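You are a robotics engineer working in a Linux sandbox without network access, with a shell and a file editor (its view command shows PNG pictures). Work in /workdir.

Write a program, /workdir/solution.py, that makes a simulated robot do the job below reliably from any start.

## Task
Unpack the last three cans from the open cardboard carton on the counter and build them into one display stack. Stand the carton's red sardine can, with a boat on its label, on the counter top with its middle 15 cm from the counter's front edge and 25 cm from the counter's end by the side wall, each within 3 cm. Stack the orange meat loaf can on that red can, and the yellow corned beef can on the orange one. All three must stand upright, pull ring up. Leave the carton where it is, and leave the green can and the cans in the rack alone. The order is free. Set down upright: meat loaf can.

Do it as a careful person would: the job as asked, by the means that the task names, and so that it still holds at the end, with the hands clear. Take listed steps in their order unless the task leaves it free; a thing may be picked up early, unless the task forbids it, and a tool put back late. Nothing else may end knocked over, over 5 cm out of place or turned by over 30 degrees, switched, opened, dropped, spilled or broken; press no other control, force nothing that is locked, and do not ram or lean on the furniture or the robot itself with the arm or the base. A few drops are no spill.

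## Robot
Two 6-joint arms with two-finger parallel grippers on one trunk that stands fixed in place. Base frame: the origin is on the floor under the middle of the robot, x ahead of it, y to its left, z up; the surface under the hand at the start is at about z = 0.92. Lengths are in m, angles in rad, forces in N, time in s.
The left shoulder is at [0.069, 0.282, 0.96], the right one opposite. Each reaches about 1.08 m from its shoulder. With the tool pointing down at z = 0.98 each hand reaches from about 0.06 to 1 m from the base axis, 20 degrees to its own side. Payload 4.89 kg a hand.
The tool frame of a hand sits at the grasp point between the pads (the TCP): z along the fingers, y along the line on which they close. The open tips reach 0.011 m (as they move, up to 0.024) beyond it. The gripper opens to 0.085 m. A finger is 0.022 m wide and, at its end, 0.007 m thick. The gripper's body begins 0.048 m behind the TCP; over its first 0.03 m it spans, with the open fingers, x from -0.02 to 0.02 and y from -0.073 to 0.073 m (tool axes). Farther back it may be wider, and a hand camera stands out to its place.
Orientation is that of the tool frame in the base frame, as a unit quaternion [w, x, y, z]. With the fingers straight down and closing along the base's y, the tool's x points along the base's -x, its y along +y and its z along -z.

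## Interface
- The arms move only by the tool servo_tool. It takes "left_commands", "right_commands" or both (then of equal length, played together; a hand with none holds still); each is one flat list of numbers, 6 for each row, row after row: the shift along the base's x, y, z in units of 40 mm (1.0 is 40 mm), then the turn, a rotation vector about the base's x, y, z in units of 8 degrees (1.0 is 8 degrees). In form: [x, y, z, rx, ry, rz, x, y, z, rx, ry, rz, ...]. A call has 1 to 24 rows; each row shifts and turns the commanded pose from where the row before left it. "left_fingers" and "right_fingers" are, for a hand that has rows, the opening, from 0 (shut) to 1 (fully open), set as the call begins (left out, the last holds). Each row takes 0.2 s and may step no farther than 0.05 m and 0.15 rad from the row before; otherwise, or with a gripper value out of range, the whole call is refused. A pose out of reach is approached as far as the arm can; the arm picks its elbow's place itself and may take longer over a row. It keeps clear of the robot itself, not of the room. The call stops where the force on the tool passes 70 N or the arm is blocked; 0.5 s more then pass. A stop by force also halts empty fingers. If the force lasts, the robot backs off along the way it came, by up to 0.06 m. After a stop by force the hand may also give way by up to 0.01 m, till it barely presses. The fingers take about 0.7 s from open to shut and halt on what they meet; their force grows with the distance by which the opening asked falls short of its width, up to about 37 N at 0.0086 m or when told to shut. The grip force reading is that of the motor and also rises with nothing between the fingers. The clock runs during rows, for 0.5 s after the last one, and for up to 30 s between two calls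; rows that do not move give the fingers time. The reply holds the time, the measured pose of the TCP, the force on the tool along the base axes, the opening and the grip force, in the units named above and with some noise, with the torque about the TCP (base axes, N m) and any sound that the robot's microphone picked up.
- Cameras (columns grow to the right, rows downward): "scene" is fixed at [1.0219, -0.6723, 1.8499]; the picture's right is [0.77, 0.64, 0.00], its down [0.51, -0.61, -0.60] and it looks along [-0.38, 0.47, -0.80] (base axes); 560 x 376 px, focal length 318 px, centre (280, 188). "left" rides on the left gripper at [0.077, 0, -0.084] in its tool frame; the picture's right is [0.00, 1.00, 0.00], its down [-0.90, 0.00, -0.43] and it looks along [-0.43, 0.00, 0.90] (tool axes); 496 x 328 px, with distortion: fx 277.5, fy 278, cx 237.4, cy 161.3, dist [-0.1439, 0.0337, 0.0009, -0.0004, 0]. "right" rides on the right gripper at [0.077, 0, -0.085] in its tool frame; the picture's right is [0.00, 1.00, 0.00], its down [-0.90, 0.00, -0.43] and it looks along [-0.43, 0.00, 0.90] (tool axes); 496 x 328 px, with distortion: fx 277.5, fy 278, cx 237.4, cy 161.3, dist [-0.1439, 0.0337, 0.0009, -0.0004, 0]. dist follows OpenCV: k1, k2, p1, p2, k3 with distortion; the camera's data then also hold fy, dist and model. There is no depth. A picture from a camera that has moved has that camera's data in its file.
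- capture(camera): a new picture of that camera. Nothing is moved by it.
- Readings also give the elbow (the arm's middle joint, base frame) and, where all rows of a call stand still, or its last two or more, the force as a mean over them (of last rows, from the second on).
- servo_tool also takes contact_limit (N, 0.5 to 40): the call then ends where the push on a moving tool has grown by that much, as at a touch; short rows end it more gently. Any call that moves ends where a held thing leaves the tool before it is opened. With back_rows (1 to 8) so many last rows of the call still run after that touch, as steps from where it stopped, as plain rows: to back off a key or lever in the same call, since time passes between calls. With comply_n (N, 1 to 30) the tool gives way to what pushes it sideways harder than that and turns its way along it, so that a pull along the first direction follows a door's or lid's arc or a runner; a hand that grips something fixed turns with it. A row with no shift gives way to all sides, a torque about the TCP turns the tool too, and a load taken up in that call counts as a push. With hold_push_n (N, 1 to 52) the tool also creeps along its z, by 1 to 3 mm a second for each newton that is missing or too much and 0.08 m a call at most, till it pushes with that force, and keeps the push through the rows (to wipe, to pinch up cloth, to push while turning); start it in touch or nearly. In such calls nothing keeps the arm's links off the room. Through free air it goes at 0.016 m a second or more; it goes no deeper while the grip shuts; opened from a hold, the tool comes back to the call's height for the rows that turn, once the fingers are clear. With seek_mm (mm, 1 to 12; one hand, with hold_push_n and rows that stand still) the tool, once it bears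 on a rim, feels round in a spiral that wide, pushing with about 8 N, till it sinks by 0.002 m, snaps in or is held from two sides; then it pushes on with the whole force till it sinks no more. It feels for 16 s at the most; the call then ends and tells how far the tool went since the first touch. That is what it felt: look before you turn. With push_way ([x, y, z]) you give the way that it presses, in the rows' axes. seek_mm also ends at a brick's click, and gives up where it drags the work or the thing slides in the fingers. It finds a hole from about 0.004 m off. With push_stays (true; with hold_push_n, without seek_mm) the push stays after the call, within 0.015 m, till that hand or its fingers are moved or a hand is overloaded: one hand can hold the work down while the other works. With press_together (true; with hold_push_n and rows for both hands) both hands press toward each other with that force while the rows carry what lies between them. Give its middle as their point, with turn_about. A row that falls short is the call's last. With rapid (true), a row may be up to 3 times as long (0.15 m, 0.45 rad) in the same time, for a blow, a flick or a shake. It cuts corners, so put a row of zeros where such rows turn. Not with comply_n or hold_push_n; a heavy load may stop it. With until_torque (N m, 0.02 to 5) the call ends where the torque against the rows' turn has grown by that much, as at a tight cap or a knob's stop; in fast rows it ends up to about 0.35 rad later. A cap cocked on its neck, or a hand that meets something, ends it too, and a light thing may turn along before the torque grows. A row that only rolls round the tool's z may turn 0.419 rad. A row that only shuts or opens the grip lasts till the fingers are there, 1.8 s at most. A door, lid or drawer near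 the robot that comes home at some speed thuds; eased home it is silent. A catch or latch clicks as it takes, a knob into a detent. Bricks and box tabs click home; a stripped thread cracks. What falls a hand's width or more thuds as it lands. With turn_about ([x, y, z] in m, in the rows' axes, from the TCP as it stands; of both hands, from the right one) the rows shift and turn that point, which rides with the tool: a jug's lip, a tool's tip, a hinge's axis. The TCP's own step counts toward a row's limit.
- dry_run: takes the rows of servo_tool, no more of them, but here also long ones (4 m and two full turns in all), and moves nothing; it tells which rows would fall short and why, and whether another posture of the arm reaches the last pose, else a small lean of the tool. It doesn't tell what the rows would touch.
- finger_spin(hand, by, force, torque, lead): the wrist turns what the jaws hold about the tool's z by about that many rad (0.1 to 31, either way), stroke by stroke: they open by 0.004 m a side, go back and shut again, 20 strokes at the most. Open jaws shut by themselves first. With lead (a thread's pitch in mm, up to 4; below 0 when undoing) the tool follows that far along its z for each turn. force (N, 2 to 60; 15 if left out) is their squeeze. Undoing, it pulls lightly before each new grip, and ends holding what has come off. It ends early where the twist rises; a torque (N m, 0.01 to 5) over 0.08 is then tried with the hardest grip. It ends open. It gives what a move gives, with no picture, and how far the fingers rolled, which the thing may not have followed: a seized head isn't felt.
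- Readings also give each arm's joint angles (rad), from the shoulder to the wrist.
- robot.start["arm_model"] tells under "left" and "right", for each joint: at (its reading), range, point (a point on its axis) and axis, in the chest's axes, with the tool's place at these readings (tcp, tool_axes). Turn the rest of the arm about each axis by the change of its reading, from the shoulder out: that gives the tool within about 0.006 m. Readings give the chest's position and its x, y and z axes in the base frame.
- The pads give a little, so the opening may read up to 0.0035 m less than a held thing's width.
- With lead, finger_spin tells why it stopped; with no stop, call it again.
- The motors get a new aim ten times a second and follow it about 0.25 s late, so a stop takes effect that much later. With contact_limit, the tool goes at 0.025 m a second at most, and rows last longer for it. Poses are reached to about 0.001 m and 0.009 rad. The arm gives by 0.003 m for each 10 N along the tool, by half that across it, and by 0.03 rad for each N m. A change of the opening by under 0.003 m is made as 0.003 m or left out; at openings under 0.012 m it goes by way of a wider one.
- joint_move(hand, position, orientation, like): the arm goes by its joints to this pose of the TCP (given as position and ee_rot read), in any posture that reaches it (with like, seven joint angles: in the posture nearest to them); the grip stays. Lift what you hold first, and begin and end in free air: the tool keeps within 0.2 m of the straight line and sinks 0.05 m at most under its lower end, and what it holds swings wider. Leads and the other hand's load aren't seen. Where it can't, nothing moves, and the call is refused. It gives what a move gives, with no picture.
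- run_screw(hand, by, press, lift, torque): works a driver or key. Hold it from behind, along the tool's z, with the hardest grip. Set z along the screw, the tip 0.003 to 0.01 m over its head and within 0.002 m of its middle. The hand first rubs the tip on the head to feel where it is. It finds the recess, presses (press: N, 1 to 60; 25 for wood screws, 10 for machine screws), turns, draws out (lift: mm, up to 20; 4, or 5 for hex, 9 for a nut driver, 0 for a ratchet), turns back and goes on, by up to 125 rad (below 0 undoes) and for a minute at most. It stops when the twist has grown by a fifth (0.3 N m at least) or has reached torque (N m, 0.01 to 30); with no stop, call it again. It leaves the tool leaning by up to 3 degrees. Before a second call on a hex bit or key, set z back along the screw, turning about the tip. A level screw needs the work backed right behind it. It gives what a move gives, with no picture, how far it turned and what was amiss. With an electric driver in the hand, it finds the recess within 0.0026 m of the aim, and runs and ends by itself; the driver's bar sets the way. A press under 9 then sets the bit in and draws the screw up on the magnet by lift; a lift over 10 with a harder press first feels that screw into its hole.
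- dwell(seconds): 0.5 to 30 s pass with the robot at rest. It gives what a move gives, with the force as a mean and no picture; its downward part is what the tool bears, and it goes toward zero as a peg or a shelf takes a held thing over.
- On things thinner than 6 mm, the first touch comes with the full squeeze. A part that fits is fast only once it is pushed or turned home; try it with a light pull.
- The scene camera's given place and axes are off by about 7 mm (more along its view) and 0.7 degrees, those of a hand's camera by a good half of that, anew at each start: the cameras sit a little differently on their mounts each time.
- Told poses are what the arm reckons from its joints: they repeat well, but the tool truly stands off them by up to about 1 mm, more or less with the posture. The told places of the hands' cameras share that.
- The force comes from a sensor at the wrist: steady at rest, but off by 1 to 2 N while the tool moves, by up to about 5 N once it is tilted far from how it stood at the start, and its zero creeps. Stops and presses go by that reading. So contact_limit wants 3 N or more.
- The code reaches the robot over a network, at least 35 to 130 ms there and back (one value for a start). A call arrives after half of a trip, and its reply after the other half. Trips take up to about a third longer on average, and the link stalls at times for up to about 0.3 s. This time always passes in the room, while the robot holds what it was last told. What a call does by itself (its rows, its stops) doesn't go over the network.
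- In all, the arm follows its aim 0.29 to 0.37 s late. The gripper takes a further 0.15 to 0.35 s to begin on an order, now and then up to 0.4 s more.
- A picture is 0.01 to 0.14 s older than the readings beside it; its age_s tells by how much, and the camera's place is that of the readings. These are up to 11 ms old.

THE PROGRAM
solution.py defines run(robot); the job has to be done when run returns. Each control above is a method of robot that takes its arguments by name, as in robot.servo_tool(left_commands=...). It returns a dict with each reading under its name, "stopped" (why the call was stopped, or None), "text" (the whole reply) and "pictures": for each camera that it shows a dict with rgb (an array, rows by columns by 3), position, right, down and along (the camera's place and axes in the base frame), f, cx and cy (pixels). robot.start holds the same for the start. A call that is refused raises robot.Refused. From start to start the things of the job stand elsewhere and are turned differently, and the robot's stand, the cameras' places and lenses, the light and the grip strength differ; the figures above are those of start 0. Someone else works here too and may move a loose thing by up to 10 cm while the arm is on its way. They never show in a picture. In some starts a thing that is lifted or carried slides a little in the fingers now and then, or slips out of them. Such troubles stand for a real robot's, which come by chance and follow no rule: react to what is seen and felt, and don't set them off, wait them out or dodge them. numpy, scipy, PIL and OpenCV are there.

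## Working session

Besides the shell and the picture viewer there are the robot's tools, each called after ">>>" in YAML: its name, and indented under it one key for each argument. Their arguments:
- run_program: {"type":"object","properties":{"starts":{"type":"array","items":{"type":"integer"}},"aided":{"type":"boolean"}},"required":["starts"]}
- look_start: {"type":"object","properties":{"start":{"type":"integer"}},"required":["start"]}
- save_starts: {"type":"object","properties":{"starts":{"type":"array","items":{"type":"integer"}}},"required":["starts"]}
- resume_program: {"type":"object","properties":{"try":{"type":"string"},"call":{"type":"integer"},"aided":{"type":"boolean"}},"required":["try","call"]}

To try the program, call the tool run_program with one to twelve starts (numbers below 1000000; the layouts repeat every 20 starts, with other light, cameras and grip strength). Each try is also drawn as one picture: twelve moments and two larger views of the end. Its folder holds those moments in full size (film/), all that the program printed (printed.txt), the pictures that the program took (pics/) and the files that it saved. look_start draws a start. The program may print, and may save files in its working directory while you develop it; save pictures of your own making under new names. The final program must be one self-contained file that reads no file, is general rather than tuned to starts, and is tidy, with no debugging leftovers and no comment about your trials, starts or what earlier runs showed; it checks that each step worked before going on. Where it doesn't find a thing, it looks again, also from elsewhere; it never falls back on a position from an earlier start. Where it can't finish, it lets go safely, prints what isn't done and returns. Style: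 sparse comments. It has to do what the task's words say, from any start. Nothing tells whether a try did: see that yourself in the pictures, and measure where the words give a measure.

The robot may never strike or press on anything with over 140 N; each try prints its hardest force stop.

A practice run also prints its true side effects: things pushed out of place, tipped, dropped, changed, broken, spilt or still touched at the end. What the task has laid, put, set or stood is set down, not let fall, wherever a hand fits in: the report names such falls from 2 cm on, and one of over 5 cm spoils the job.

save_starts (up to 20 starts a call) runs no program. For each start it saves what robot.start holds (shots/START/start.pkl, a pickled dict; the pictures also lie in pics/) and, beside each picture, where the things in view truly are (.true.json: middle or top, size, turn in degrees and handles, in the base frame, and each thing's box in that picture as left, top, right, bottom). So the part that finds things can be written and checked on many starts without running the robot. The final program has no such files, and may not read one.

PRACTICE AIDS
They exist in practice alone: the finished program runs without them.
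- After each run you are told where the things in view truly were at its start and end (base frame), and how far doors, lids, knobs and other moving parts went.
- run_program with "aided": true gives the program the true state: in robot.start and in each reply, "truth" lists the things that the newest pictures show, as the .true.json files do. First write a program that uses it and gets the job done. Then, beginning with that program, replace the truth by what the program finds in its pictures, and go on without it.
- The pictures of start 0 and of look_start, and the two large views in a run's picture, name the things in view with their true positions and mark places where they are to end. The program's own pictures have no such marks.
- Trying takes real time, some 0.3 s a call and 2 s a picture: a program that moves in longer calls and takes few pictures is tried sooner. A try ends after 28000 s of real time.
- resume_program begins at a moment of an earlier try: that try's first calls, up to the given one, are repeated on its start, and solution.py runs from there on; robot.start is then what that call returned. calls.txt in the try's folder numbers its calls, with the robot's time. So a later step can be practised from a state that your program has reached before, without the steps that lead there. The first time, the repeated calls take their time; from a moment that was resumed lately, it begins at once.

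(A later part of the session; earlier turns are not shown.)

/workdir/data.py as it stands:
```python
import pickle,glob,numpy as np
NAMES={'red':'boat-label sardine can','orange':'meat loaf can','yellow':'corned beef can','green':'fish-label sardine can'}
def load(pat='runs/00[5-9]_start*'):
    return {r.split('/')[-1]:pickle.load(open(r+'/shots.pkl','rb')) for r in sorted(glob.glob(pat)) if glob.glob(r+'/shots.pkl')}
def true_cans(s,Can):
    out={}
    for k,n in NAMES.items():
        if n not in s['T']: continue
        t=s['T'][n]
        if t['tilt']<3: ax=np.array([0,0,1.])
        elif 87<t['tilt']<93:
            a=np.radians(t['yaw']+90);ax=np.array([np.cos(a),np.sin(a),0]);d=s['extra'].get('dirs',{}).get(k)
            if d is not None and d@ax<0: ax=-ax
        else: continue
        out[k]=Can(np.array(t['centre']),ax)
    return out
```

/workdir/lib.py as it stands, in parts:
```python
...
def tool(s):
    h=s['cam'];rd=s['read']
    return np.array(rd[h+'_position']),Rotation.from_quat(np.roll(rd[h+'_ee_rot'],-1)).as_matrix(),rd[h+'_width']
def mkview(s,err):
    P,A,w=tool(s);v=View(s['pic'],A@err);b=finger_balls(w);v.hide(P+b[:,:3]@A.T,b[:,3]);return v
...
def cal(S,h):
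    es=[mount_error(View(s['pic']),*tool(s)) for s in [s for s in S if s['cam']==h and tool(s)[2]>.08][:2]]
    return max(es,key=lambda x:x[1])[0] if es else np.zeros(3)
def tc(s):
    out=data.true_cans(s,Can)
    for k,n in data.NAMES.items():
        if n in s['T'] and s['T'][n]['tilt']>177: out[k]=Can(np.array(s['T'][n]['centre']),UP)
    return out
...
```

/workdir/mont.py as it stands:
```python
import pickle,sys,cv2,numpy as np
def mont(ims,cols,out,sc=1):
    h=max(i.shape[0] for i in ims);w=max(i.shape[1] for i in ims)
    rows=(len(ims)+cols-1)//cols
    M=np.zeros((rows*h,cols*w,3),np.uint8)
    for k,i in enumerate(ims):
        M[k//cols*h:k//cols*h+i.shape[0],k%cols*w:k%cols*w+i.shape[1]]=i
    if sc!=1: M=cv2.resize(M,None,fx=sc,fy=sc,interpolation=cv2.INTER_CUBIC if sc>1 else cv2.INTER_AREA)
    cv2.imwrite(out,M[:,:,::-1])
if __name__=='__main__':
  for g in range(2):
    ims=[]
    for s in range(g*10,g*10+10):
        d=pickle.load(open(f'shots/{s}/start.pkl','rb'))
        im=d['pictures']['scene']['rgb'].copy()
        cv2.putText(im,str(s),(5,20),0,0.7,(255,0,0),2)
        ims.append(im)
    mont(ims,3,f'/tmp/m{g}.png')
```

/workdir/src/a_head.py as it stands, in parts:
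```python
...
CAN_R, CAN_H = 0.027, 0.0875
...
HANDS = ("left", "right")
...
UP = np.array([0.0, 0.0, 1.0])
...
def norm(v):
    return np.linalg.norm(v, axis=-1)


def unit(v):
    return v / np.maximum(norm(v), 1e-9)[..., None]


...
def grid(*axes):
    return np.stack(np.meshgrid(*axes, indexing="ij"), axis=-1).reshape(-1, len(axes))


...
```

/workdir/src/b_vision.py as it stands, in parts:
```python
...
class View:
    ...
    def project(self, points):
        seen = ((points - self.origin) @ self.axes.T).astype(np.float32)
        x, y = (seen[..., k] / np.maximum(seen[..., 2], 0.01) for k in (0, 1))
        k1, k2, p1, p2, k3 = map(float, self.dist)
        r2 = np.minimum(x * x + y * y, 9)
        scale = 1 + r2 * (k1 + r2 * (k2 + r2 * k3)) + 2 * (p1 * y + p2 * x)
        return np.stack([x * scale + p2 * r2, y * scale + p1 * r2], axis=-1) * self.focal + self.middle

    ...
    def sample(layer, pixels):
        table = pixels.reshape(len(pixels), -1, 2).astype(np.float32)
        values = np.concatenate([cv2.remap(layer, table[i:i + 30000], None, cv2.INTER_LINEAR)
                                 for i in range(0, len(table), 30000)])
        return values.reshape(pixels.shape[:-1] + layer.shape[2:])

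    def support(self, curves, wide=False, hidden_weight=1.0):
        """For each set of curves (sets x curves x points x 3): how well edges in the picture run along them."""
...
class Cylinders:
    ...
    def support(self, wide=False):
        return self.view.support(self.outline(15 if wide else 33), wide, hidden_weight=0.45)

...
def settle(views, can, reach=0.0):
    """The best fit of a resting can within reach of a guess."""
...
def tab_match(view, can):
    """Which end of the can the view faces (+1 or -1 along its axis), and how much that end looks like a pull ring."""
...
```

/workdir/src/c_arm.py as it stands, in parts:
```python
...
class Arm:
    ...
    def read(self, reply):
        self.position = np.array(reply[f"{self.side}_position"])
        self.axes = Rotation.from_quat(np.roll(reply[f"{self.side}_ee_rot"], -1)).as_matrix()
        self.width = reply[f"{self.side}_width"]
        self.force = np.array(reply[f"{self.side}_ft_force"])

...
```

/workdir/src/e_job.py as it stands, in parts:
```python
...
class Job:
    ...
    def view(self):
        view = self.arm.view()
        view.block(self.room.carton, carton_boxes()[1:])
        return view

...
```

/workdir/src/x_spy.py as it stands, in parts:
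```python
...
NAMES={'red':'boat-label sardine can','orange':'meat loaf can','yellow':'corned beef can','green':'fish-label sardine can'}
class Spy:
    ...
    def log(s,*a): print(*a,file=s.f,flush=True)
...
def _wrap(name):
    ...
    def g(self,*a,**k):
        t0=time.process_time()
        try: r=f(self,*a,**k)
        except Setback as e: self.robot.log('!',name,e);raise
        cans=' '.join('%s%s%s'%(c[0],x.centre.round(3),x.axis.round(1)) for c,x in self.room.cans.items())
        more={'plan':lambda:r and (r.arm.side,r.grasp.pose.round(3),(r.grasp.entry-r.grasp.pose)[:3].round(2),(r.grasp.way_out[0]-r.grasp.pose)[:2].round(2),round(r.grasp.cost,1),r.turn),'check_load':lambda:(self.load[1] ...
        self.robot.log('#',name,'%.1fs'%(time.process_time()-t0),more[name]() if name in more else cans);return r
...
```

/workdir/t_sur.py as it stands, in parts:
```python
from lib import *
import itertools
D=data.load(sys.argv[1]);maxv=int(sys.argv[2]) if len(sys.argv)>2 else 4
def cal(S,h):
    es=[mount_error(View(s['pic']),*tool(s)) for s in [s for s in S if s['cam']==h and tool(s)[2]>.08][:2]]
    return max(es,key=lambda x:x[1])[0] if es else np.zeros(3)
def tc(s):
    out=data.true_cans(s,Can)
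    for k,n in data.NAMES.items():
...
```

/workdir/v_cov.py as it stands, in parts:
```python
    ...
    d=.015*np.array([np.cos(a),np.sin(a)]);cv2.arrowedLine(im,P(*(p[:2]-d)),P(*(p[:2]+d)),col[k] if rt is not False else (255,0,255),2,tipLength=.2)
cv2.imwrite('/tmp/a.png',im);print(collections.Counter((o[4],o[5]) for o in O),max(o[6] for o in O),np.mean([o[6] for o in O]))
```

```bash
cd /workdir && python3 slips.py '012*' | sed 's/ 0\./ ./g; s/-0\./-./g; s/\[0\./[./g'; cat > conf.py <<'EOF'
import sys,re,glob,numpy as np
S=[];M=[]
for f in sorted(glob.glob(f'runs/{sys.argv[1]}/log.txt')):
    for l in open(f):
        if l.startswith('# confirm'):
            for a,b in re.findall(r'\(np.float64\(([\d.]+)\), (?:np.float32\(([-\d.]+)\)|None)\)',l):
                S.append(float(a));M.append(float(b) if b else np.nan)
                if float(a)<.5 or (b and float(b)<.56): print(f.split('/')[1],re.sub(r'np.float\d+|array|[()]','',l).strip()[:120])
print(len(S),np.percentile(S,[0,5,50]),np.nanpercentile(M,[0,5,50]),np.isnan(M).sum())
EOF
python3 conf.py '012*'; cat src/x_topple.py
```

```text
012_start10 0
012_start11 0
012_start12 0
012_start19 1
   t32.9 hand[-.071 -.357  .133] -> r[-.051 -.3    .044]/0
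012_start33 1
   t28.2 hand[ .032 -.075  .185] -> 
012_start56 1
   t32.7 hand[-.077 -.375  .124] -> r[-.06  -.328  .044]/0
012_start10 # confirm 0.1s [0.652 , 0.0417, 0.9678], [0., 0., 1.], [0.8, 0.5048627]
012_start56 # confirm 0.0s [ 0.5871, -0.2147,  0.9638], [ 0., -0.,  1.], [0.7, 0.52683675]
51 [0.54  0.635 0.73 ] [0.5048627  0.57264925 0.7055536 ] 0

def run(robot):
    spy=Spy(robot);room=Room();arms=[Arm(spy,h) for h in HANDS];L,Rr=arms
    rng=np.random.default_rng(int(abs(robot.start['pictures']['scene']['position'][0])*1e4)+int(robot.start['pictures']['left']['rgb'].sum()%1000))
    dirs={};spy.extra={'dirs':dirs}
    def tryshot(arm,pose,tag):
        try: go(room,arm,pose);shot(spy,arm.side,tag)
        except Setback as e: spy.log('skip',pose,e)
    try:
        true_room(spy,room);shot(spy,'left','start');shot(spy,'right','start')
        go(room,L,np.array([.66,.16,1.22,0,0]));shot(spy,'left','over');true_room(spy,room)
        go(room,Rr,np.r_[room.goal[:2],1.25,0,0]);shot(spy,'right','goal');true_room(spy,room)
        order=list(rng.permutation(ORDER))
        for i,k in enumerate(order):
            k=str(k);true_room(spy,room)
            if not room.cans[k].standing: continue
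            spot=[room.goal+[rng.uniform(-.02,.1),rng.uniform(-.03,.03),0],room.carton.origin+[rng.uniform(-.03,0),rng.uniform(-.03,.03),.004],room.carton.origin+[rng.uniform(-.15,0),rng.uniform(.33,.4),0]][i]
            try:
                arm,h=a_pick(spy,room,arms,k,room.goal+UP*CAN_H*1.5 if i==0 else spot+UP*.15,('left',))
                opts=[]
                for _ in range(200):
                    yaw=rng.uniform(-3,3);sg=rng.choice([-1,1]);p=np.r_[0,0,0,yaw,upright_pitch(h)+sg*np.radians(50)]
                    p[:3]=spot+UP*(.058 if i!=1 else .075)-tool_axes(p)@h.centre;p=arm.unwound(p)
                    if abs(p[4])>1.1: continue
                    sp,gap=room.clearance(arm,np.array([p,raised(p,.09)]),.075,held=h)
                    if sp.min()>0 and gap.min()>.004: opts=[p];break
                if not opts: print('no topple');arm.move(raised(arm.pose,-.05));arm.fingers(.085);arm.move(raised(arm.pose,.06));continue
                go(room,arm,raised(p,.09),h);shot(spy,'left','heldtilt');arm.move(p,step=.02)
                dirs[k]=tool_axes(p)@h.axis;spy.extra={'dirs':dict(dirs)}
            except Setback as e: print('setback',k,str(e)[:60]);arm=L
            arm.fingers(.075);arm.move(raised(arm.pose,.08));arm.fingers(.085);spy.dwell(seconds=2);true_room(spy,room)
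            t=spy.T[NAMES[k]];c=np.array(t['centre']);print(k,c,t['tilt'],t['yaw'],np.degrees(np.arctan2(*dirs[k][1::-1])).round() if k in dirs else None)
            ax=np.radians(t['yaw']+90)
            tryshot(L,np.r_[c[:2]+rng.uniform(-.06,.06,2),1.2,rng.uniform(-1,.5),0],'high')
            tryshot(L,np.r_[c[:2]+rng.uniform(-.03,.03,2),1.11,rng.uniform(-2,2),-.2],'mid')
            for a in (ax,ax+np.pi): tryshot(L,np.r_[c[:2]-.06*heading(a)[:2],1.075 if i==1 else 1.04,a,0.1],'end')
            if i==0:
                go(room,L,PARK['left']);tryshot(Rr,np.r_[c[:2]+rng.uniform(-.06,.06,2),1.2,rng.uniform(-.5,.5),0],'high');tryshot(Rr,np.r_[c[:2],1.06,wrap(2*ax)/2,0.1],'mid')
        shot(spy,'scene','end')
    finally: spy.save()
```

>>> run_program:
  starts: [9,111,13,14,15,16,17,18,21,22]
  aided: true

```text
start 9: the program ran to its end; ended at 177 s after 75 calls; force stops 0; side effects: none; picture: runs/013_start9/film.png
truly, at the start (base frame, m): boat-label sardine can middle [0.71, 0.125, 0.968], turned -90.0 degrees; counter top top [0.72, 0.2, 0.92], turned -90.0 degrees; meat loaf can middle [0.65, 0.2, 0.968], turned -90.0 degrees; corned beef can middle [0.71, 0.275, 0.968], turned -90.0 degrees; sardine carton front flap middle [0.568, 0.2, 0.983], turned to 248.0 degrees (shut 0.0, open 252.0); sardine carton right flap middle [0.68, 0.029, 1.017], turned to 186.0 degrees (shut 0.0, open 194.0); sardine carton left flap middle [0.68, 0.37, 1.017], turned to 186.0 degrees (shut 0.0, open 194.0); sardine carton middle [0.68, 0.2, 0.97], turned -90.0 degrees
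truly, at the end (base frame, m): boat-label sardine can middle [0.589, -0.17, 0.964], turned -100.0 degrees; counter top top [0.72, 0.2, 0.92], turned -90.0 degrees; meat loaf can middle [0.588, -0.171, 1.051], turned -79.0 degrees; corned beef can middle [0.589, -0.173, 1.139], turned -83.0 degrees; sardine carton left flap middle [0.68, 0.37, 1.017], turned to 186.1 degrees (shut 0.0, open 194.0); sardine carton front flap middle [0.568, 0.2, 0.983], turned to 248.0 degrees (shut 0.0, open 252.0)
truly, parts that move: sardine carton front flap turns from 0 (shut) to 252 (open) degrees: 248 at the start, 248 to 248 on the way, 248 at the end; sardine carton right flap turns from 0 (shut) to 194 (open) degrees: 186 at the start, 186 to 186.1 on the way, 186.1 at the end; sardine carton left flap turns from 0 (shut) to 194 (open) degrees: 186 at the start, 186 to 186.1 on the way, 186.1 at the end; sardine carton back flap turns from 0 (shut) to 196 (open) degrees: 192.1 at the start, 192.1 to 192.1 on the way, 192.1 at the end; card drawer slides from 0 (shut) to 280 (open) mm: 0 at the start, 0 to 0 on the way, 0 at the end; cloth drawer slides from 0 (shut) to 280 (open) mm: 0 at the start, 0 to 0 on the way, 0 at the end
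Setback: stopped in row 7 (right hand): the held thing left the tool.
The three cans are stacked.
t 176.6 shots 20

start 111: the program ran to its end; ended at 183 s after 84 calls; force stops 0; side effects: none; picture: runs/013_start111/film.png
truly, at the start (base frame, m): boat-label sardine can middle [0.65, 0.096, 0.968], turned -90.0 degrees; meat loaf can middle [0.59, 0.171, 0.968], turned -90.0 degrees; corned beef can middle [0.65, 0.246, 0.968], turned -90.0 degrees; sardine carton left flap middle [0.62, 0.341, 1.017], turned to 186.0 degrees (shut 0.0, open 194.0); sardine carton front flap middle [0.508, 0.171, 0.983], turned to 248.0 degrees (shut 0.0, open 252.0); sardine carton middle [0.62, 0.171, 0.97], turned -90.0 degrees; sardine carton right flap middle [0.62, 0.0, 1.017], turned to 186.0 degrees (shut 0.0, open 194.0); sardine carton back flap middle [0.76, 0.171, 1.016], turned to 192.1 degrees (shut 0.0, open 196.0); card drawer middle [0.548, 0.432, 0.848], slid to 0.0 (shut 0.0, open 0.28)
truly, at the end (base frame, m): boat-label sardine can middle [0.538, -0.217, 0.964], turned -109.0 degrees; meat loaf can middle [0.538, -0.218, 1.051], turned -55.0 degrees; corned beef can middle [0.537, -0.218, 1.139], turned -56.0 degrees; sardine carton left flap middle [0.62, 0.342, 1.017], turned to 186.1 degrees (shut 0.0, open 194.0); sardine carton front flap middle [0.508, 0.171, 0.983], turned to 248.0 degrees (shut 0.0, open 252.0)
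truly, parts that move: sardine carton left flap turns from 0 (shut) to 194 (open) degrees: 186 at the start, 186 to 186.1 on the way, 186.1 at the end; sardine carton front flap turns from 0 (shut) to 252 (open) degrees: 248 at the start, 248 to 248 on the way, 248 at the end; sardine carton right flap turns from 0 (shut) to 194 (open) degrees: 186 at the start, 186 to 186.1 on the way, 186.1 at the end; sardine carton back flap turns from 0 (shut) to 196 (open) degrees: 192.1 at the start, 192.1 to 192.2 on the way, 192.2 at the end; card drawer slides from 0 (shut) to 280 (open) mm: 0 at the start, 0 to 0 on the way, 0 at the end; cloth drawer slides from 0 (shut) to 280 (open) mm: 0 at the start, 0 to 0 on the way, 0 at the end
Setback: stopped in row 6 (left hand): the held thing left the tool.
Setback: stopped in row 6 (left hand): the held thing left the tool.
The three cans are stacked.
t 182.5 shots 22

start 13: the program ran to its end; ended at 126 s after 56 calls; force stops 0; side effects: none; picture: runs/013_start13/film.png
truly, at the start (base frame, m): boat-label sardine can middle [0.7, 0.037, 0.968], turned -90.0 degrees; meat loaf can middle [0.64, 0.112, 0.968], turned -90.0 degrees; corned beef can middle [0.7, 0.187, 0.968], turned -90.0 degrees; sardine carton front flap middle [0.558, 0.112, 0.983], turned to 248.0 degrees (shut 0.0, open 252.0); sardine carton left flap middle [0.67, 0.283, 1.017], turned to 186.0 degrees (shut 0.0, open 194.0); sardine carton middle [0.67, 0.112, 0.97], turned -90.0 degrees; sardine carton right flap middle [0.67, -0.059, 1.017], turned to 186.0 degrees (shut 0.0, open 194.0); sardine carton back flap middle [0.81, 0.112, 1.016], turned to 192.1 degrees (shut 0.0, open 196.0)
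truly, at the end (base frame, m): boat-label sardine can middle [0.585, -0.269, 0.964], turned -120.0 degrees; meat loaf can middle [0.585, -0.269, 1.051], turned -90.0 degrees; corned beef can middle [0.583, -0.268, 1.139], turned -60.0 degrees; sardine carton left flap middle [0.67, 0.283, 1.017], turned to 186.0 degrees (shut 0.0, open 194.0)
truly, parts that move: sardine carton front flap turns from 0 (shut) to 252 (open) degrees: 248 at the start, 248 to 248 on the way, 248 at the end; sardine carton left flap turns from 0 (shut) to 194 (open) degrees: 186 at the start, 186 to 186 on the way, 186 at the end; sardine carton right flap turns from 0 (shut) to 194 (open) degrees: 186 at the start, 186 to 186 on the way, 186 at the end; sardine carton back flap turns from 0 (shut) to 196 (open) degrees: 192.1 at the start, 192.1 to 192.1 on the way, 192.1 at the end; card drawer slides from 0 (shut) to 280 (open) mm: 0 at the start, 0 to 0 on the way, 0 at the end; cloth drawer slides from 0 (shut) to 280 (open) mm: 0 at the start, 0 to 0 on the way, 0 at the end
The three cans are stacked.
t 125.5 shots 16

start 14: the program ran to its end; ended at 153 s after 70 calls; force stops 0; side effects: none; picture: runs/013_start14/film.png
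truly, at the start (base frame, m): boat-label sardine can middle [0.7, 0.142, 0.968], turned -90.0 degrees; counter top top [0.72, 0.2, 0.92], turned -90.0 degrees; meat loaf can middle [0.64, 0.217, 0.968], turned -90.0 degrees; corned beef can middle [0.7, 0.292, 0.968], turned -90.0 degrees; sardine carton left flap middle [0.67, 0.387, 1.017], turned to 186.0 degrees (shut 0.0, open 194.0); sardine carton front flap middle [0.558, 0.217, 0.983], turned to 248.0 degrees (shut 0.0, open 252.0); sardine carton right flap middle [0.67, 0.046, 1.017], turned to 186.0 degrees (shut 0.0, open 194.0); sardine carton middle [0.67, 0.217, 0.97], turned -90.0 degrees; card drawer middle [0.598, 0.482, 0.848], slid to 0.0 (shut 0.0, open 0.28)
truly, at the end (base frame, m): boat-label sardine can middle [0.588, -0.17, 0.964], turned -103.0 degrees; counter top top [0.72, 0.2, 0.92], turned -90.0 degrees; meat loaf can middle [0.589, -0.172, 1.051], turned -50.0 degrees; corned beef can middle [0.591, -0.173, 1.139], turned -156.0 degrees; sardine carton left flap middle [0.67, 0.387, 1.017], turned to 186.1 degrees (shut 0.0, open 194.0); sardine carton front flap middle [0.559, 0.217, 0.983], turned to 248.0 degrees (shut 0.0, open 252.0)
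truly, parts that move: sardine carton left flap turns from 0 (shut) to 194 (open) degrees: 186 at the start, 186 to 186.1 on the way, 186.1 at the end; sardine carton front flap turns from 0 (shut) to 252 (open) degrees: 248 at the start, 248 to 248 on the way, 248 at the end; sardine carton right flap turns from 0 (shut) to 194 (open) degrees: 186 at the start, 186 to 186.1 on the way, 186.1 at the end; card drawer slides from 0 (shut) to 280 (open) mm: 0 at the start, 0 to 0 on the way, 0 at the end; sardine carton back flap turns from 0 (shut) to 196 (open) degrees: 192.1 at the start, 192.1 to 192.1 on the way, 192.1 at the end; cloth drawer slides from 0 (shut) to 280 (open) mm: 0 at the start, 0 to 0 on the way, 0 at the end
Setback: stopped in row 6 (left hand): the held thing left the tool.
The three cans are stacked.
t 153.3 shots 19

start 15: the program ran to its end; ended at 123 s after 56 calls; force stops 0; side effects: none; picture: runs/013_start15/film.png
truly, at the start (base frame, m): boat-label sardine can middle [0.7, 0.096, 0.968], turned -90.0 degrees; counter top top [0.72, 0.15, 0.92], turned -90.0 degrees; meat loaf can middle [0.64, 0.171, 0.968], turned -90.0 degrees; corned beef can middle [0.7, 0.246, 0.968], turned -90.0 degrees; sardine carton front flap middle [0.558, 0.171, 0.983], turned to 248.0 degrees (shut 0.0, open 252.0); sardine carton right flap middle [0.67, 0.0, 1.017], turned to 186.0 degrees (shut 0.0, open 194.0); sardine carton left flap middle [0.67, 0.341, 1.017], turned to 186.0 degrees (shut 0.0, open 194.0); cloth drawer middle [0.598, -0.141, 0.848], slid to 0.0 (shut 0.0, open 0.28); sardine carton middle [0.67, 0.171, 0.97], turned -90.0 degrees; fish-label sardine can middle [0.82, -0.159, 0.964], turned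 -90.0 degrees
truly, at the end (base frame, m): boat-label sardine can middle [0.588, -0.214, 0.964], turned -110.0 degrees; counter top top [0.72, 0.15, 0.92], turned -90.0 degrees; meat loaf can middle [0.589, -0.216, 1.051], turned -70.0 degrees; corned beef can middle [0.591, -0.217, 1.139], turned -60.0 degrees; sardine carton left flap middle [0.67, 0.341, 1.017], turned to 186.0 degrees (shut 0.0, open 194.0); sardine carton front flap middle [0.559, 0.171, 0.983], turned to 248.0 degrees (shut 0.0, open 252.0)
truly, parts that move: sardine carton front flap turns from 0 (shut) to 252 (open) degrees: 248 at the start, 248 to 248 on the way, 248 at the end; sardine carton right flap turns from 0 (shut) to 194 (open) degrees: 186 at the start, 186 to 186 on the way, 186 at the end; sardine carton left flap turns from 0 (shut) to 194 (open) degrees: 186 at the start, 186 to 186 on the way, 186 at the end; cloth drawer slides from 0 (shut) to 280 (open) mm: 0 at the start, 0 to 0 on the way, 0 at the end; sardine carton back flap turns from 0 (shut) to 196 (open) degrees: 192.1 at the start, 192.1 to 192.1 on the way, 192.1 at the end; card drawer slides from 0 (shut) to 280 (open) mm: 0 at the start, 0 to 0 on the way, 0 at the end
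The three cans are stacked.
t 122.8 shots 16

start 16: the program ran to its end; ended at 121 s after 56 calls; force stops 0; side effects: none; picture: runs/013_start16/film.png
truly, at the start (base frame, m): boat-label sardine can middle [0.7, 0.098, 0.968], turned -90.0 degrees; counter top top [0.72, 0.15, 0.92], turned -90.0 degrees; meat loaf can middle [0.64, 0.173, 0.968], turned -90.0 degrees; corned beef can middle [0.7, 0.248, 0.968], turned -90.0 degrees; sardine carton front flap middle [0.558, 0.173, 0.983], turned to 248.0 degrees (shut 0.0, open 252.0); sardine carton right flap middle [0.67, 0.002, 1.017], turned to 186.0 degrees (shut 0.0, open 194.0); sardine carton left flap middle [0.67, 0.343, 1.017], turned to 186.0 degrees (shut 0.0, open 194.0); sardine carton middle [0.67, 0.173, 0.97], turned -90.0 degrees
truly, at the end (base frame, m): boat-label sardine can middle [0.587, -0.217, 0.964], turned -109.0 degrees; counter top top [0.72, 0.15, 0.92], turned -90.0 degrees; meat loaf can middle [0.587, -0.218, 1.051], turned -70.0 degrees; corned beef can middle [0.587, -0.217, 1.139], turned -60.0 degrees; sardine carton left flap middle [0.67, 0.343, 1.017], turned to 186.0 degrees (shut 0.0, open 194.0); sardine carton front flap middle [0.559, 0.173, 0.983], turned to 248.0 degrees (shut 0.0, open 252.0)
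truly, parts that move: sardine carton front flap turns from 0 (shut) to 252 (open) degrees: 248 at the start, 248 to 248 on the way, 248 at the end; sardine carton right flap turns from 0 (shut) to 194 (open) degrees: 186 at the start, 186 to 186 on the way, 186 at the end; sardine carton left flap turns from 0 (shut) to 194 (open) degrees: 186 at the start, 186 to 186 on the way, 186 at the end; sardine carton back flap turns from 0 (shut) to 196 (open) degrees: 192.1 at the start, 192.1 to 192.1 on the way, 192.1 at the end; card drawer slides from 0 (shut) to 280 (open) mm: 0 at the start, 0 to 0 on the way, 0 at the end; cloth drawer slides from 0 (shut) to 280 (open) mm: 0 at the start, 0 to 0 on the way, 0 at the end
The three cans are stacked.
t 121.4 shots 16

start 17: the program ran to its end; ended at 122 s after 56 calls; force stops 0; side effects: none; picture: runs/013_start17/film.png
truly, at the start (base frame, m): boat-label sardine can middle [0.7, 0.037, 0.968], turned -90.0 degrees; counter top top [0.72, 0.1, 0.92], turned -90.0 degrees; meat loaf can middle [0.64, 0.112, 0.968], turned -90.0 degrees; corned beef can middle [0.7, 0.187, 0.968], turned -90.0 degrees; sardine carton front flap middle [0.558, 0.112, 0.983], turned to 248.0 degrees (shut 0.0, open 252.0); sardine carton left flap middle [0.67, 0.282, 1.017], turned to 186.0 degrees (shut 0.0, open 194.0); sardine carton middle [0.67, 0.112, 0.97], turned -90.0 degrees; sardine carton right flap middle [0.67, -0.059, 1.017], turned to 186.0 degrees (shut 0.0, open 194.0); sardine carton back flap middle [0.81, 0.112, 1.016], turned to 192.1 degrees (shut 0.0, open 196.0)
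truly, at the end (base frame, m): boat-label sardine can middle [0.59, -0.274, 0.964], turned -109.0 degrees; counter top top [0.72, 0.1, 0.92], turned -90.0 degrees; meat loaf can middle [0.589, -0.276, 1.051], turned -83.0 degrees; corned beef can middle [0.588, -0.275, 1.139], turned -67.0 degrees; sardine carton left flap middle [0.67, 0.282, 1.017], turned to 186.0 degrees (shut 0.0, open 194.0)
truly, parts that move: sardine carton front flap turns from 0 (shut) to 252 (open) degrees: 248 at the start, 248 to 248 on the way, 248 at the end; sardine carton left flap turns from 0 (shut) to 194 (open) degrees: 186 at the start, 186 to 186 on the way, 186 at the end; sardine carton right flap turns from 0 (shut) to 194 (open) degrees: 186 at the start, 186 to 186 on the way, 186 at the end; sardine carton back flap turns from 0 (shut) to 196 (open) degrees: 192.1 at the start, 192.1 to 192.1 on the way, 192.1 at the end; card drawer slides from 0 (shut) to 280 (open) mm: 0 at the start, 0 to 0 on the way, 0 at the end; cloth drawer slides from 0 (shut) to 280 (open) mm: 0 at the start, 0 to 0 on the way, 0 at the end
The three cans are stacked.
t 121.7 shots 16

start 18: the program ran to its end; ended at 121 s after 56 calls; force stops 0; side effects: none; picture: runs/013_start18/film.png
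truly, at the start (base frame, m): boat-label sardine can middle [0.7, 0.142, 0.968], turned -90.0 degrees; counter top top [0.72, 0.2, 0.92], turned -90.0 degrees; meat loaf can middle [0.64, 0.217, 0.968], turned -90.0 degrees; corned beef can middle [0.7, 0.292, 0.968], turned -90.0 degrees; sardine carton front flap middle [0.558, 0.217, 0.983], turned to 248.0 degrees (shut 0.0, open 252.0); sardine carton left flap middle [0.67, 0.387, 1.017], turned to 186.0 degrees (shut 0.0, open 194.0); sardine carton right flap middle [0.67, 0.046, 1.017], turned to 186.0 degrees (shut 0.0, open 194.0); sardine carton middle [0.67, 0.217, 0.97], turned -90.0 degrees; cloth drawer middle [0.598, -0.091, 0.848], slid to 0.0 (shut 0.0, open 0.28); sardine carton back flap middle [0.81, 0.217, 1.016], turned to 192.1 degrees (shut 0.0, open 196.0); fish-label sardine can middle [0.82, -0.113, 0.964], turned -90.0 degrees; card drawer middle [0.598, 0.482, 0.848], slid to 0.0 (shut 0.0, open 0.28)
truly, at the end (base frame, m): boat-label sardine can middle [0.586, -0.167, 0.964], turned -103.0 degrees; counter top top [0.72, 0.2, 0.92], turned -90.0 degrees; meat loaf can middle [0.586, -0.166, 1.051], turned -87.0 degrees; corned beef can middle [0.585, -0.167, 1.139], turned -150.0 degrees; sardine carton left flap middle [0.67, 0.387, 1.017], turned to 186.0 degrees (shut 0.0, open 194.0); sardine carton front flap middle [0.559, 0.217, 0.983], turned to 248.0 degrees (shut 0.0, open 252.0)
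truly, parts that move: sardine carton front flap turns from 0 (shut) to 252 (open) degrees: 248 at the start, 248 to 248 on the way, 248 at the end; sardine carton left flap turns from 0 (shut) to 194 (open) degrees: 186 at the start, 186 to 186 on the way, 186 at the end; sardine carton right flap turns from 0 (shut) to 194 (open) degrees: 186 at the start, 186 to 186 on the way, 186 at the end; cloth drawer slides from 0 (shut) to 280 (open) mm: 0 at the start, 0 to 0 on the way, 0 at the end; sardine carton back flap turns from 0 (shut) to 196 (open) degrees: 192.1 at the start, 192.1 to 192.1 on the way, 192.1 at the end; card drawer slides from 0 (shut) to 280 (open) mm: 0 at the start, 0 to 0 on the way, 0 at the end
The three cans are stacked.
t 121.4 shots 16

start 21: the program ran to its end; ended at 128 s after 60 calls; force stops 0; side effects: none; picture: runs/013_start21/film.png
truly, at the start (base frame, m): boat-label sardine can middle [0.65, 0.093, 0.968], turned -90.0 degrees; counter top top [0.67, 0.15, 0.92], turned -90.0 degrees; meat loaf can middle [0.59, 0.168, 0.968], turned -90.0 degrees; corned beef can middle [0.65, 0.243, 0.968], turned -90.0 degrees; sardine carton left flap middle [0.62, 0.338, 1.017], turned to 186.0 degrees (shut 0.0, open 194.0); sardine carton front flap middle [0.508, 0.168, 0.983], turned to 248.0 degrees (shut 0.0, open 252.0); sardine carton middle [0.62, 0.168, 0.97], turned -90.0 degrees; sardine carton right flap middle [0.62, -0.003, 1.017], turned to 186.0 degrees (shut 0.0, open 194.0); sardine carton back flap middle [0.76, 0.168, 1.016], turned to 192.1 degrees (shut 0.0, open 196.0); card drawer middle [0.548, 0.432, 0.848], slid to 0.0 (shut 0.0, open 0.28)
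truly, at the end (base frame, m): boat-label sardine can middle [0.54, -0.221, 0.964], turned -110.0 degrees; counter top top [0.67, 0.15, 0.92], turned -90.0 degrees; meat loaf can middle [0.539, -0.222, 1.051], turned -90.0 degrees; corned beef can middle [0.539, -0.223, 1.139], turned -60.0 degrees; sardine carton left flap middle [0.62, 0.338, 1.017], turned to 186.0 degrees (shut 0.0, open 194.0); sardine carton front flap middle [0.509, 0.168, 0.983], turned to 248.0 degrees (shut 0.0, open 252.0)
truly, parts that move: sardine carton left flap turns from 0 (shut) to 194 (open) degrees: 186 at the start, 186 to 186 on the way, 186 at the end; sardine carton front flap turns from 0 (shut) to 252 (open) degrees: 248 at the start, 248 to 248 on the way, 248 at the end; sardine carton right flap turns from 0 (shut) to 194 (open) degrees: 186 at the start, 186 to 186 on the way, 186 at the end; sardine carton back flap turns from 0 (shut) to 196 (open) degrees: 192.1 at the start, 192.1 to 192.1 on the way, 192.1 at the end; card drawer slides from 0 (shut) to 280 (open) mm: 0 at the start, 0 to 0 on the way, 0 at the end; cloth drawer slides from 0 (shut) to 280 (open) mm: 0 at the start, 0 to 0 on the way, 0 at the end
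The three cans are stacked.
t 128.4 shots 18

start 22: the program ran to its end; ended at 156 s after 73 calls; force stops 0; side effects: none; picture: runs/013_start22/film.png
truly, at the start (base frame, m): boat-label sardine can middle [0.7, 0.084, 0.968], turned -90.0 degrees; counter top top [0.72, 0.15, 0.92], turned -90.0 degrees; meat loaf can middle [0.64, 0.159, 0.968], turned -90.0 degrees; corned beef can middle [0.7, 0.234, 0.968], turned -90.0 degrees; sardine carton left flap middle [0.67, 0.329, 1.017], turned to 186.0 degrees (shut 0.0, open 194.0); sardine carton front flap middle [0.558, 0.159, 0.983], turned to 248.0 degrees (shut 0.0, open 252.0); sardine carton middle [0.67, 0.159, 0.97], turned -90.0 degrees; sardine carton right flap middle [0.67, -0.012, 1.017], turned to 186.0 degrees (shut 0.0, open 194.0); sardine carton back flap middle [0.81, 0.159, 1.016], turned to 192.1 degrees (shut 0.0, open 196.0); card drawer middle [0.598, 0.432, 0.848], slid to 0.0 (shut 0.0, open 0.28)
truly, at the end (base frame, m): boat-label sardine can middle [0.587, -0.22, 0.964], turned -110.0 degrees; counter top top [0.72, 0.15, 0.92], turned -90.0 degrees; meat loaf can middle [0.587, -0.221, 1.051], turned -73.0 degrees; corned beef can middle [0.588, -0.222, 1.139], turned -60.0 degrees; sardine carton left flap middle [0.67, 0.329, 1.017], turned to 186.0 degrees (shut 0.0, open 194.0); sardine carton front flap middle [0.559, 0.159, 0.983], turned to 248.0 degrees (shut 0.0, open 252.0)
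truly, parts that move: sardine carton left flap turns from 0 (shut) to 194 (open) degrees: 186 at the start, 186 to 186 on the way, 186 at the end; sardine carton front flap turns from 0 (shut) to 252 (open) degrees: 248 at the start, 248 to 248 on the way, 248 at the end; sardine carton right flap turns from 0 (shut) to 194 (open) degrees: 186 at the start, 186 to 186 on the way, 186 at the end; sardine carton back flap turns from 0 (shut) to 196 (open) degrees: 192.1 at the start, 192.1 to 192.1 on the way, 192.1 at the end; card drawer slides from 0 (shut) to 280 (open) mm: 0 at the start, 0 to 0 on the way, 0 at the end; cloth drawer slides from 0 (shut) to 280 (open) mm: 0 at the start, 0 to 0 on the way, 0 at the end
The three cans are stacked.
t 155.9 shots 20
```

```bash
cd /workdir && python3 slips.py '013*' | grep hand | sed 's/ 0\./ ./g; s/-0\./-./g; s/\[0\./[./g'; python3 conf.py '013*'; cat > t_lid.py <<'EOF'
from lib import *
out=[]
for pat in ('runs/008_start*','runs/01[0-3]_start*'):
  for r,S in data.load(pat).items():
    if r in('011_start10','011_start33'): continue
    E={h:cal(S,h) for h in HANDS}
    for i,s in enumerate(S):
        tag=s['tag']
        if s['cam']=='scene' or 'survey' in tag or 'check_load' in tag or not any(k in tag for k in('pick','place','ring','end','mid')): continue
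        if tool(s)[2]<.062: continue
        v=None
        for k,c in tc(s).items():
            if k=='green' or norm(c.centre-tool(s)[0])>.2: continue
            if any(norm(o.centre-c.centre-CAN_H*UP)<.03 for o in tc(s).values()): continue
            v=v or mkview(s,E[s['cam']])
            if support(v,c)<.25: continue
            f=settle([v],c,.004)
            if support(v,f)<.42: continue
            end,m=tab_match(v,f)
            if m is None: continue
            if c.standing: lab=int(s['T'][data.NAMES[k]]['tilt']<90)
            elif k in s['extra'].get('dirs',{}): lab=int(end>0)
            else: lab=-1
            mid=f.centre+end*(CAN_H/2-.002)*f.axis;a=unit(np.cross(f.axis,[.3,.5,.8]))
            px=v.project(mid+.0005*grid(*[np.arange(-56,57)]*2).reshape(113,113,2)@np.array([a,np.cross(f.axis,a)]))
            out.append(dict(r=r,i=i,k=k,lab=lab,m=float(m),im=v.sample(s['pic']['rgb'].astype(np.float32),px),d=float(norm(v.origin-mid)),cos=float(abs(unit(v.origin-mid)@f.axis)),standing=c.standing))
pickle.dump(out,open('lids.pkl','wb'))
for lab in (1,0,-1):
    v=[o['m'] for o in out if o['lab']==lab];print(lab,len(v),np.sort(v)[:12].round(2) if lab==1 else np.sort(v)[::-1][:24].round(2))
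sel=sorted([o for o in out if o['lab']==1],key=lambda o:o['m'])[:16]+sorted([o for o in out if o['lab']==0],key=lambda o:-o['m'])[:16]
ims=[]
for o in sel:
    im=np.ascontiguousarray(o['im'].astype(np.uint8));cv2.putText(im,'%.2f'%o['m'],(2,12),0,.45,(255,0,0),1);ims.append(im)
mont(ims,8,'/tmp/a.png',1.3)
EOF
python3 t_lid.py
```

```text
   t57.4 hand[-.029  .     .197] -> o[-.036  .002  .048]/0
   t86.7 hand[-.035  .002  .204] -> o[-.027 -.014  .048]/0
   t57.3 hand[-.03   .001  .195] -> o[-.022 -.003  .048]/0
   t96.2 hand[.008 .075 .199] -> y[.015 .072 .048]/0
013_start13 # confirm 0.0s [ 0.5853, -0.2695,  0.9638], [-0.,  0.,  1.], [0.7, 0.52319616]
013_start16 # confirm 0.0s [ 0.5872, -0.219 ,  1.0512], [ 0., -0.,  1.], [0.54, 0.4940683]
013_start18 # confirm 0.0s [ 0.5853, -0.1672,  0.9638], [-0.,  0.,  1.], [0.55, 0.49291575]
013_start21 # confirm 0.0s [0.6493, 0.0929, 0.9678], [-0., -0., -1.], [0.75, 0.46994343]
013_start21 # confirm 0.0s [0.6496, 0.093 , 0.9678], [0., 0., 1.], [0.74, 0.4763922]
013_start21 # confirm 0.0s [ 0.5398, -0.2216,  0.9638], [ 0., -0.,  1.], [0.68, 0.5032785]
013_start22 # confirm 0.0s [ 0.5899, -0.2447,  1.0512], [-0., -0.,  1.], [0.43, 0.528126]
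89 [0.43  0.544 0.74 ] [0.46994343 0.51124556 0.69911736] 0
1 163 [0.25 0.45 0.47 0.49 0.5  0.51 0.52 0.53 0.53 0.54 0.54 0.55]
0 10 [0.44 0.41 0.36 0.33 0.33 0.29 0.27 0.25 0.25 0.22]
-1 9 [0.69 0.68 0.68 0.66 0.65 0.4  0.32 0.29 0.25]
```

View /tmp/a.png

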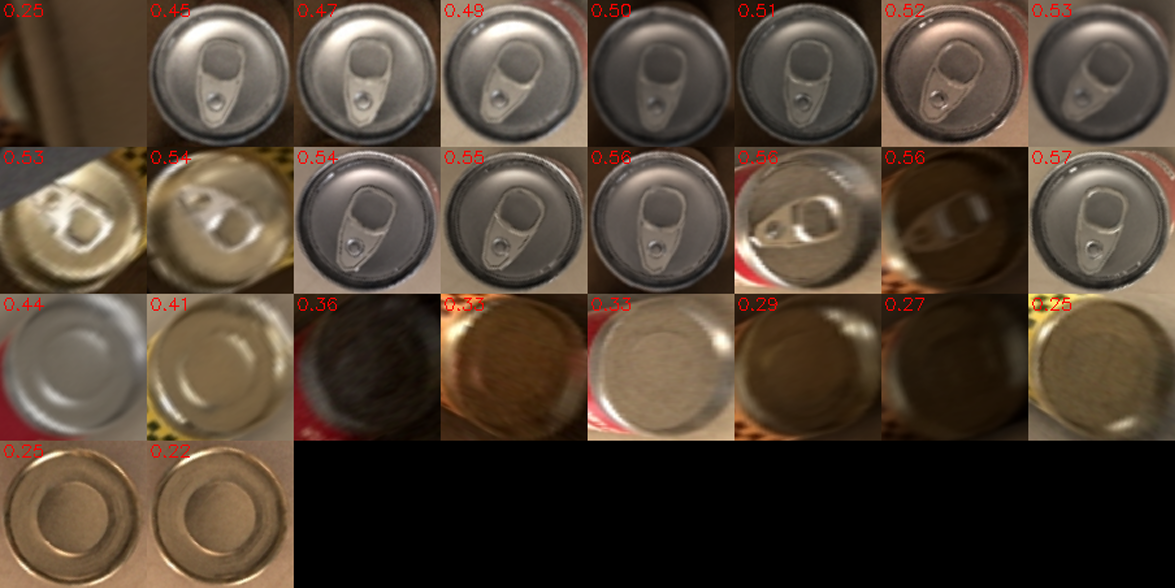

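```bash
cd /workdir && cat > /tmp/tab.py <<'EOF'
def tab_outline():
    half = np.array([[(-12.5, 3), (-12, 6), (-9.5, 8.3), (-5, 9), (1, 9)],
                     [(4, 8.6), (8, 7.2), (12, 5.8), (16, 4.2), (19, 3)],
                     [(-4, 6.8), (0, 6.5), (2, 5), (2.6, 2.5), (2.7, 0)],
                     [(7.6, 0), (8.5, 2.2), (10.7, 3.1), (12.9, 2.2), (13.8, 0)]]) / 1000
    points = np.vstack([half, half * [1, -1]]) @ [1, 1j]
    return np.concatenate([lines2(points)],axis=0)
def lines2(p):
    t=np.linspace(0,4,13);return np.array([np.interp(t,np.arange(5),c) for c in p])
def tab2(view,can,parts=slice(None)):
    end = np.sign((view.origin - can.centre) @ can.axis)
    middle = can.centre + end * (CAN_H / 2 - 0.0015) * can.axis
    first = unit(np.cross(can.axis, [0.3, 0.5, 0.8]))
    tries = grid(np.radians(np.arange(0, 360, 6)), *[np.arange(-0.002, 0.0021, 0.001)] * 2)
    flat = tab_outline()[parts] * np.exp(1j * tries[:, :1, None]) + (tries[:, 1:] @ [1, 1j])[:, None, None]
    return view.support([middle + flat.real[..., None] * first + flat.imag[..., None] * np.cross(can.axis, first)]).max()
EOF
python3 - <<'EOF'
s=open('/workdir/t_lid.py').read()
s=s.replace("out=[]\n","out=[];exec(open('/tmp/tab.py').read())\n",1).replace("m=float(m),","m=float(m),m2=float(tab2(v,f)),")
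s=s[:s.index('for lab in')]+'''
import itertools
for lab in (1,0,-1):
    v=sorted([o for o in out if o['lab']==lab],key=lambda o:o['m2']*(1 if lab==1 else -1))[:16];print(lab,' '.join('%.2f/%.2f'%(o['m2'],o['m']) for o in v))
print(np.percentile([o['m2'] for o in out if o['lab']==1],[5,25,50,75]))
print(' '.join('%.2f/%.2f'%(o['m2'],o['m']) for o in sorted([o for o in out if o['lab']==1],key=lambda o:o['m'])[:12]))
'''
open('/workdir/t_lid2.py','w').write(s)
EOF
python3 t_lid2.py
```

```text
1 0.36/0.25 0.36/0.62 0.37/0.54 0.38/0.64 0.40/0.50 0.40/0.53 0.40/0.61 0.40/0.56 0.40/0.61 0.41/0.63 0.42/0.67 0.42/0.49 0.42/0.51 0.42/0.71 0.42/0.60 0.42/0.67
0 0.24/0.36 0.22/0.41 0.20/0.33 0.19/0.27 0.19/0.29 0.17/0.44 0.14/0.25 0.13/0.22 0.10/0.25 0.08/0.33
-1 0.53/0.68 0.50/0.32 0.49/0.68 0.45/0.69 0.45/0.66 0.44/0.65 0.26/0.40 0.15/0.25 0.12/0.29
[0.402  0.4585 0.4952 0.5274]
0.36/0.25 0.45/0.45 0.46/0.47 0.42/0.49 0.40/0.50 0.42/0.51 0.45/0.52 0.44/0.53 0.40/0.53 0.37/0.54 0.46/0.54 0.46/0.55
```

```bash
cd /workdir && cat >> t_lid2.py <<'EOF'
sel=sorted([o for o in out if o['lab']==-1],key=lambda o:-o['m2'])+sorted([o for o in out if o['lab']==1],key=lambda o:o['m2'])[:7]
ims=[]
for o in sel:
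    im=np.ascontiguousarray(o['im'].astype(np.uint8));cv2.putText(im,'%.2f/%.2f'%(o['m2'],o['m']),(2,12),0,.45,(255,0,0),1);ims.append(im)
mont(ims,8,'/tmp/a.png',1.2)
EOF
python3 t_lid2.py >/dev/null && echo ok
```

```text
ok
```

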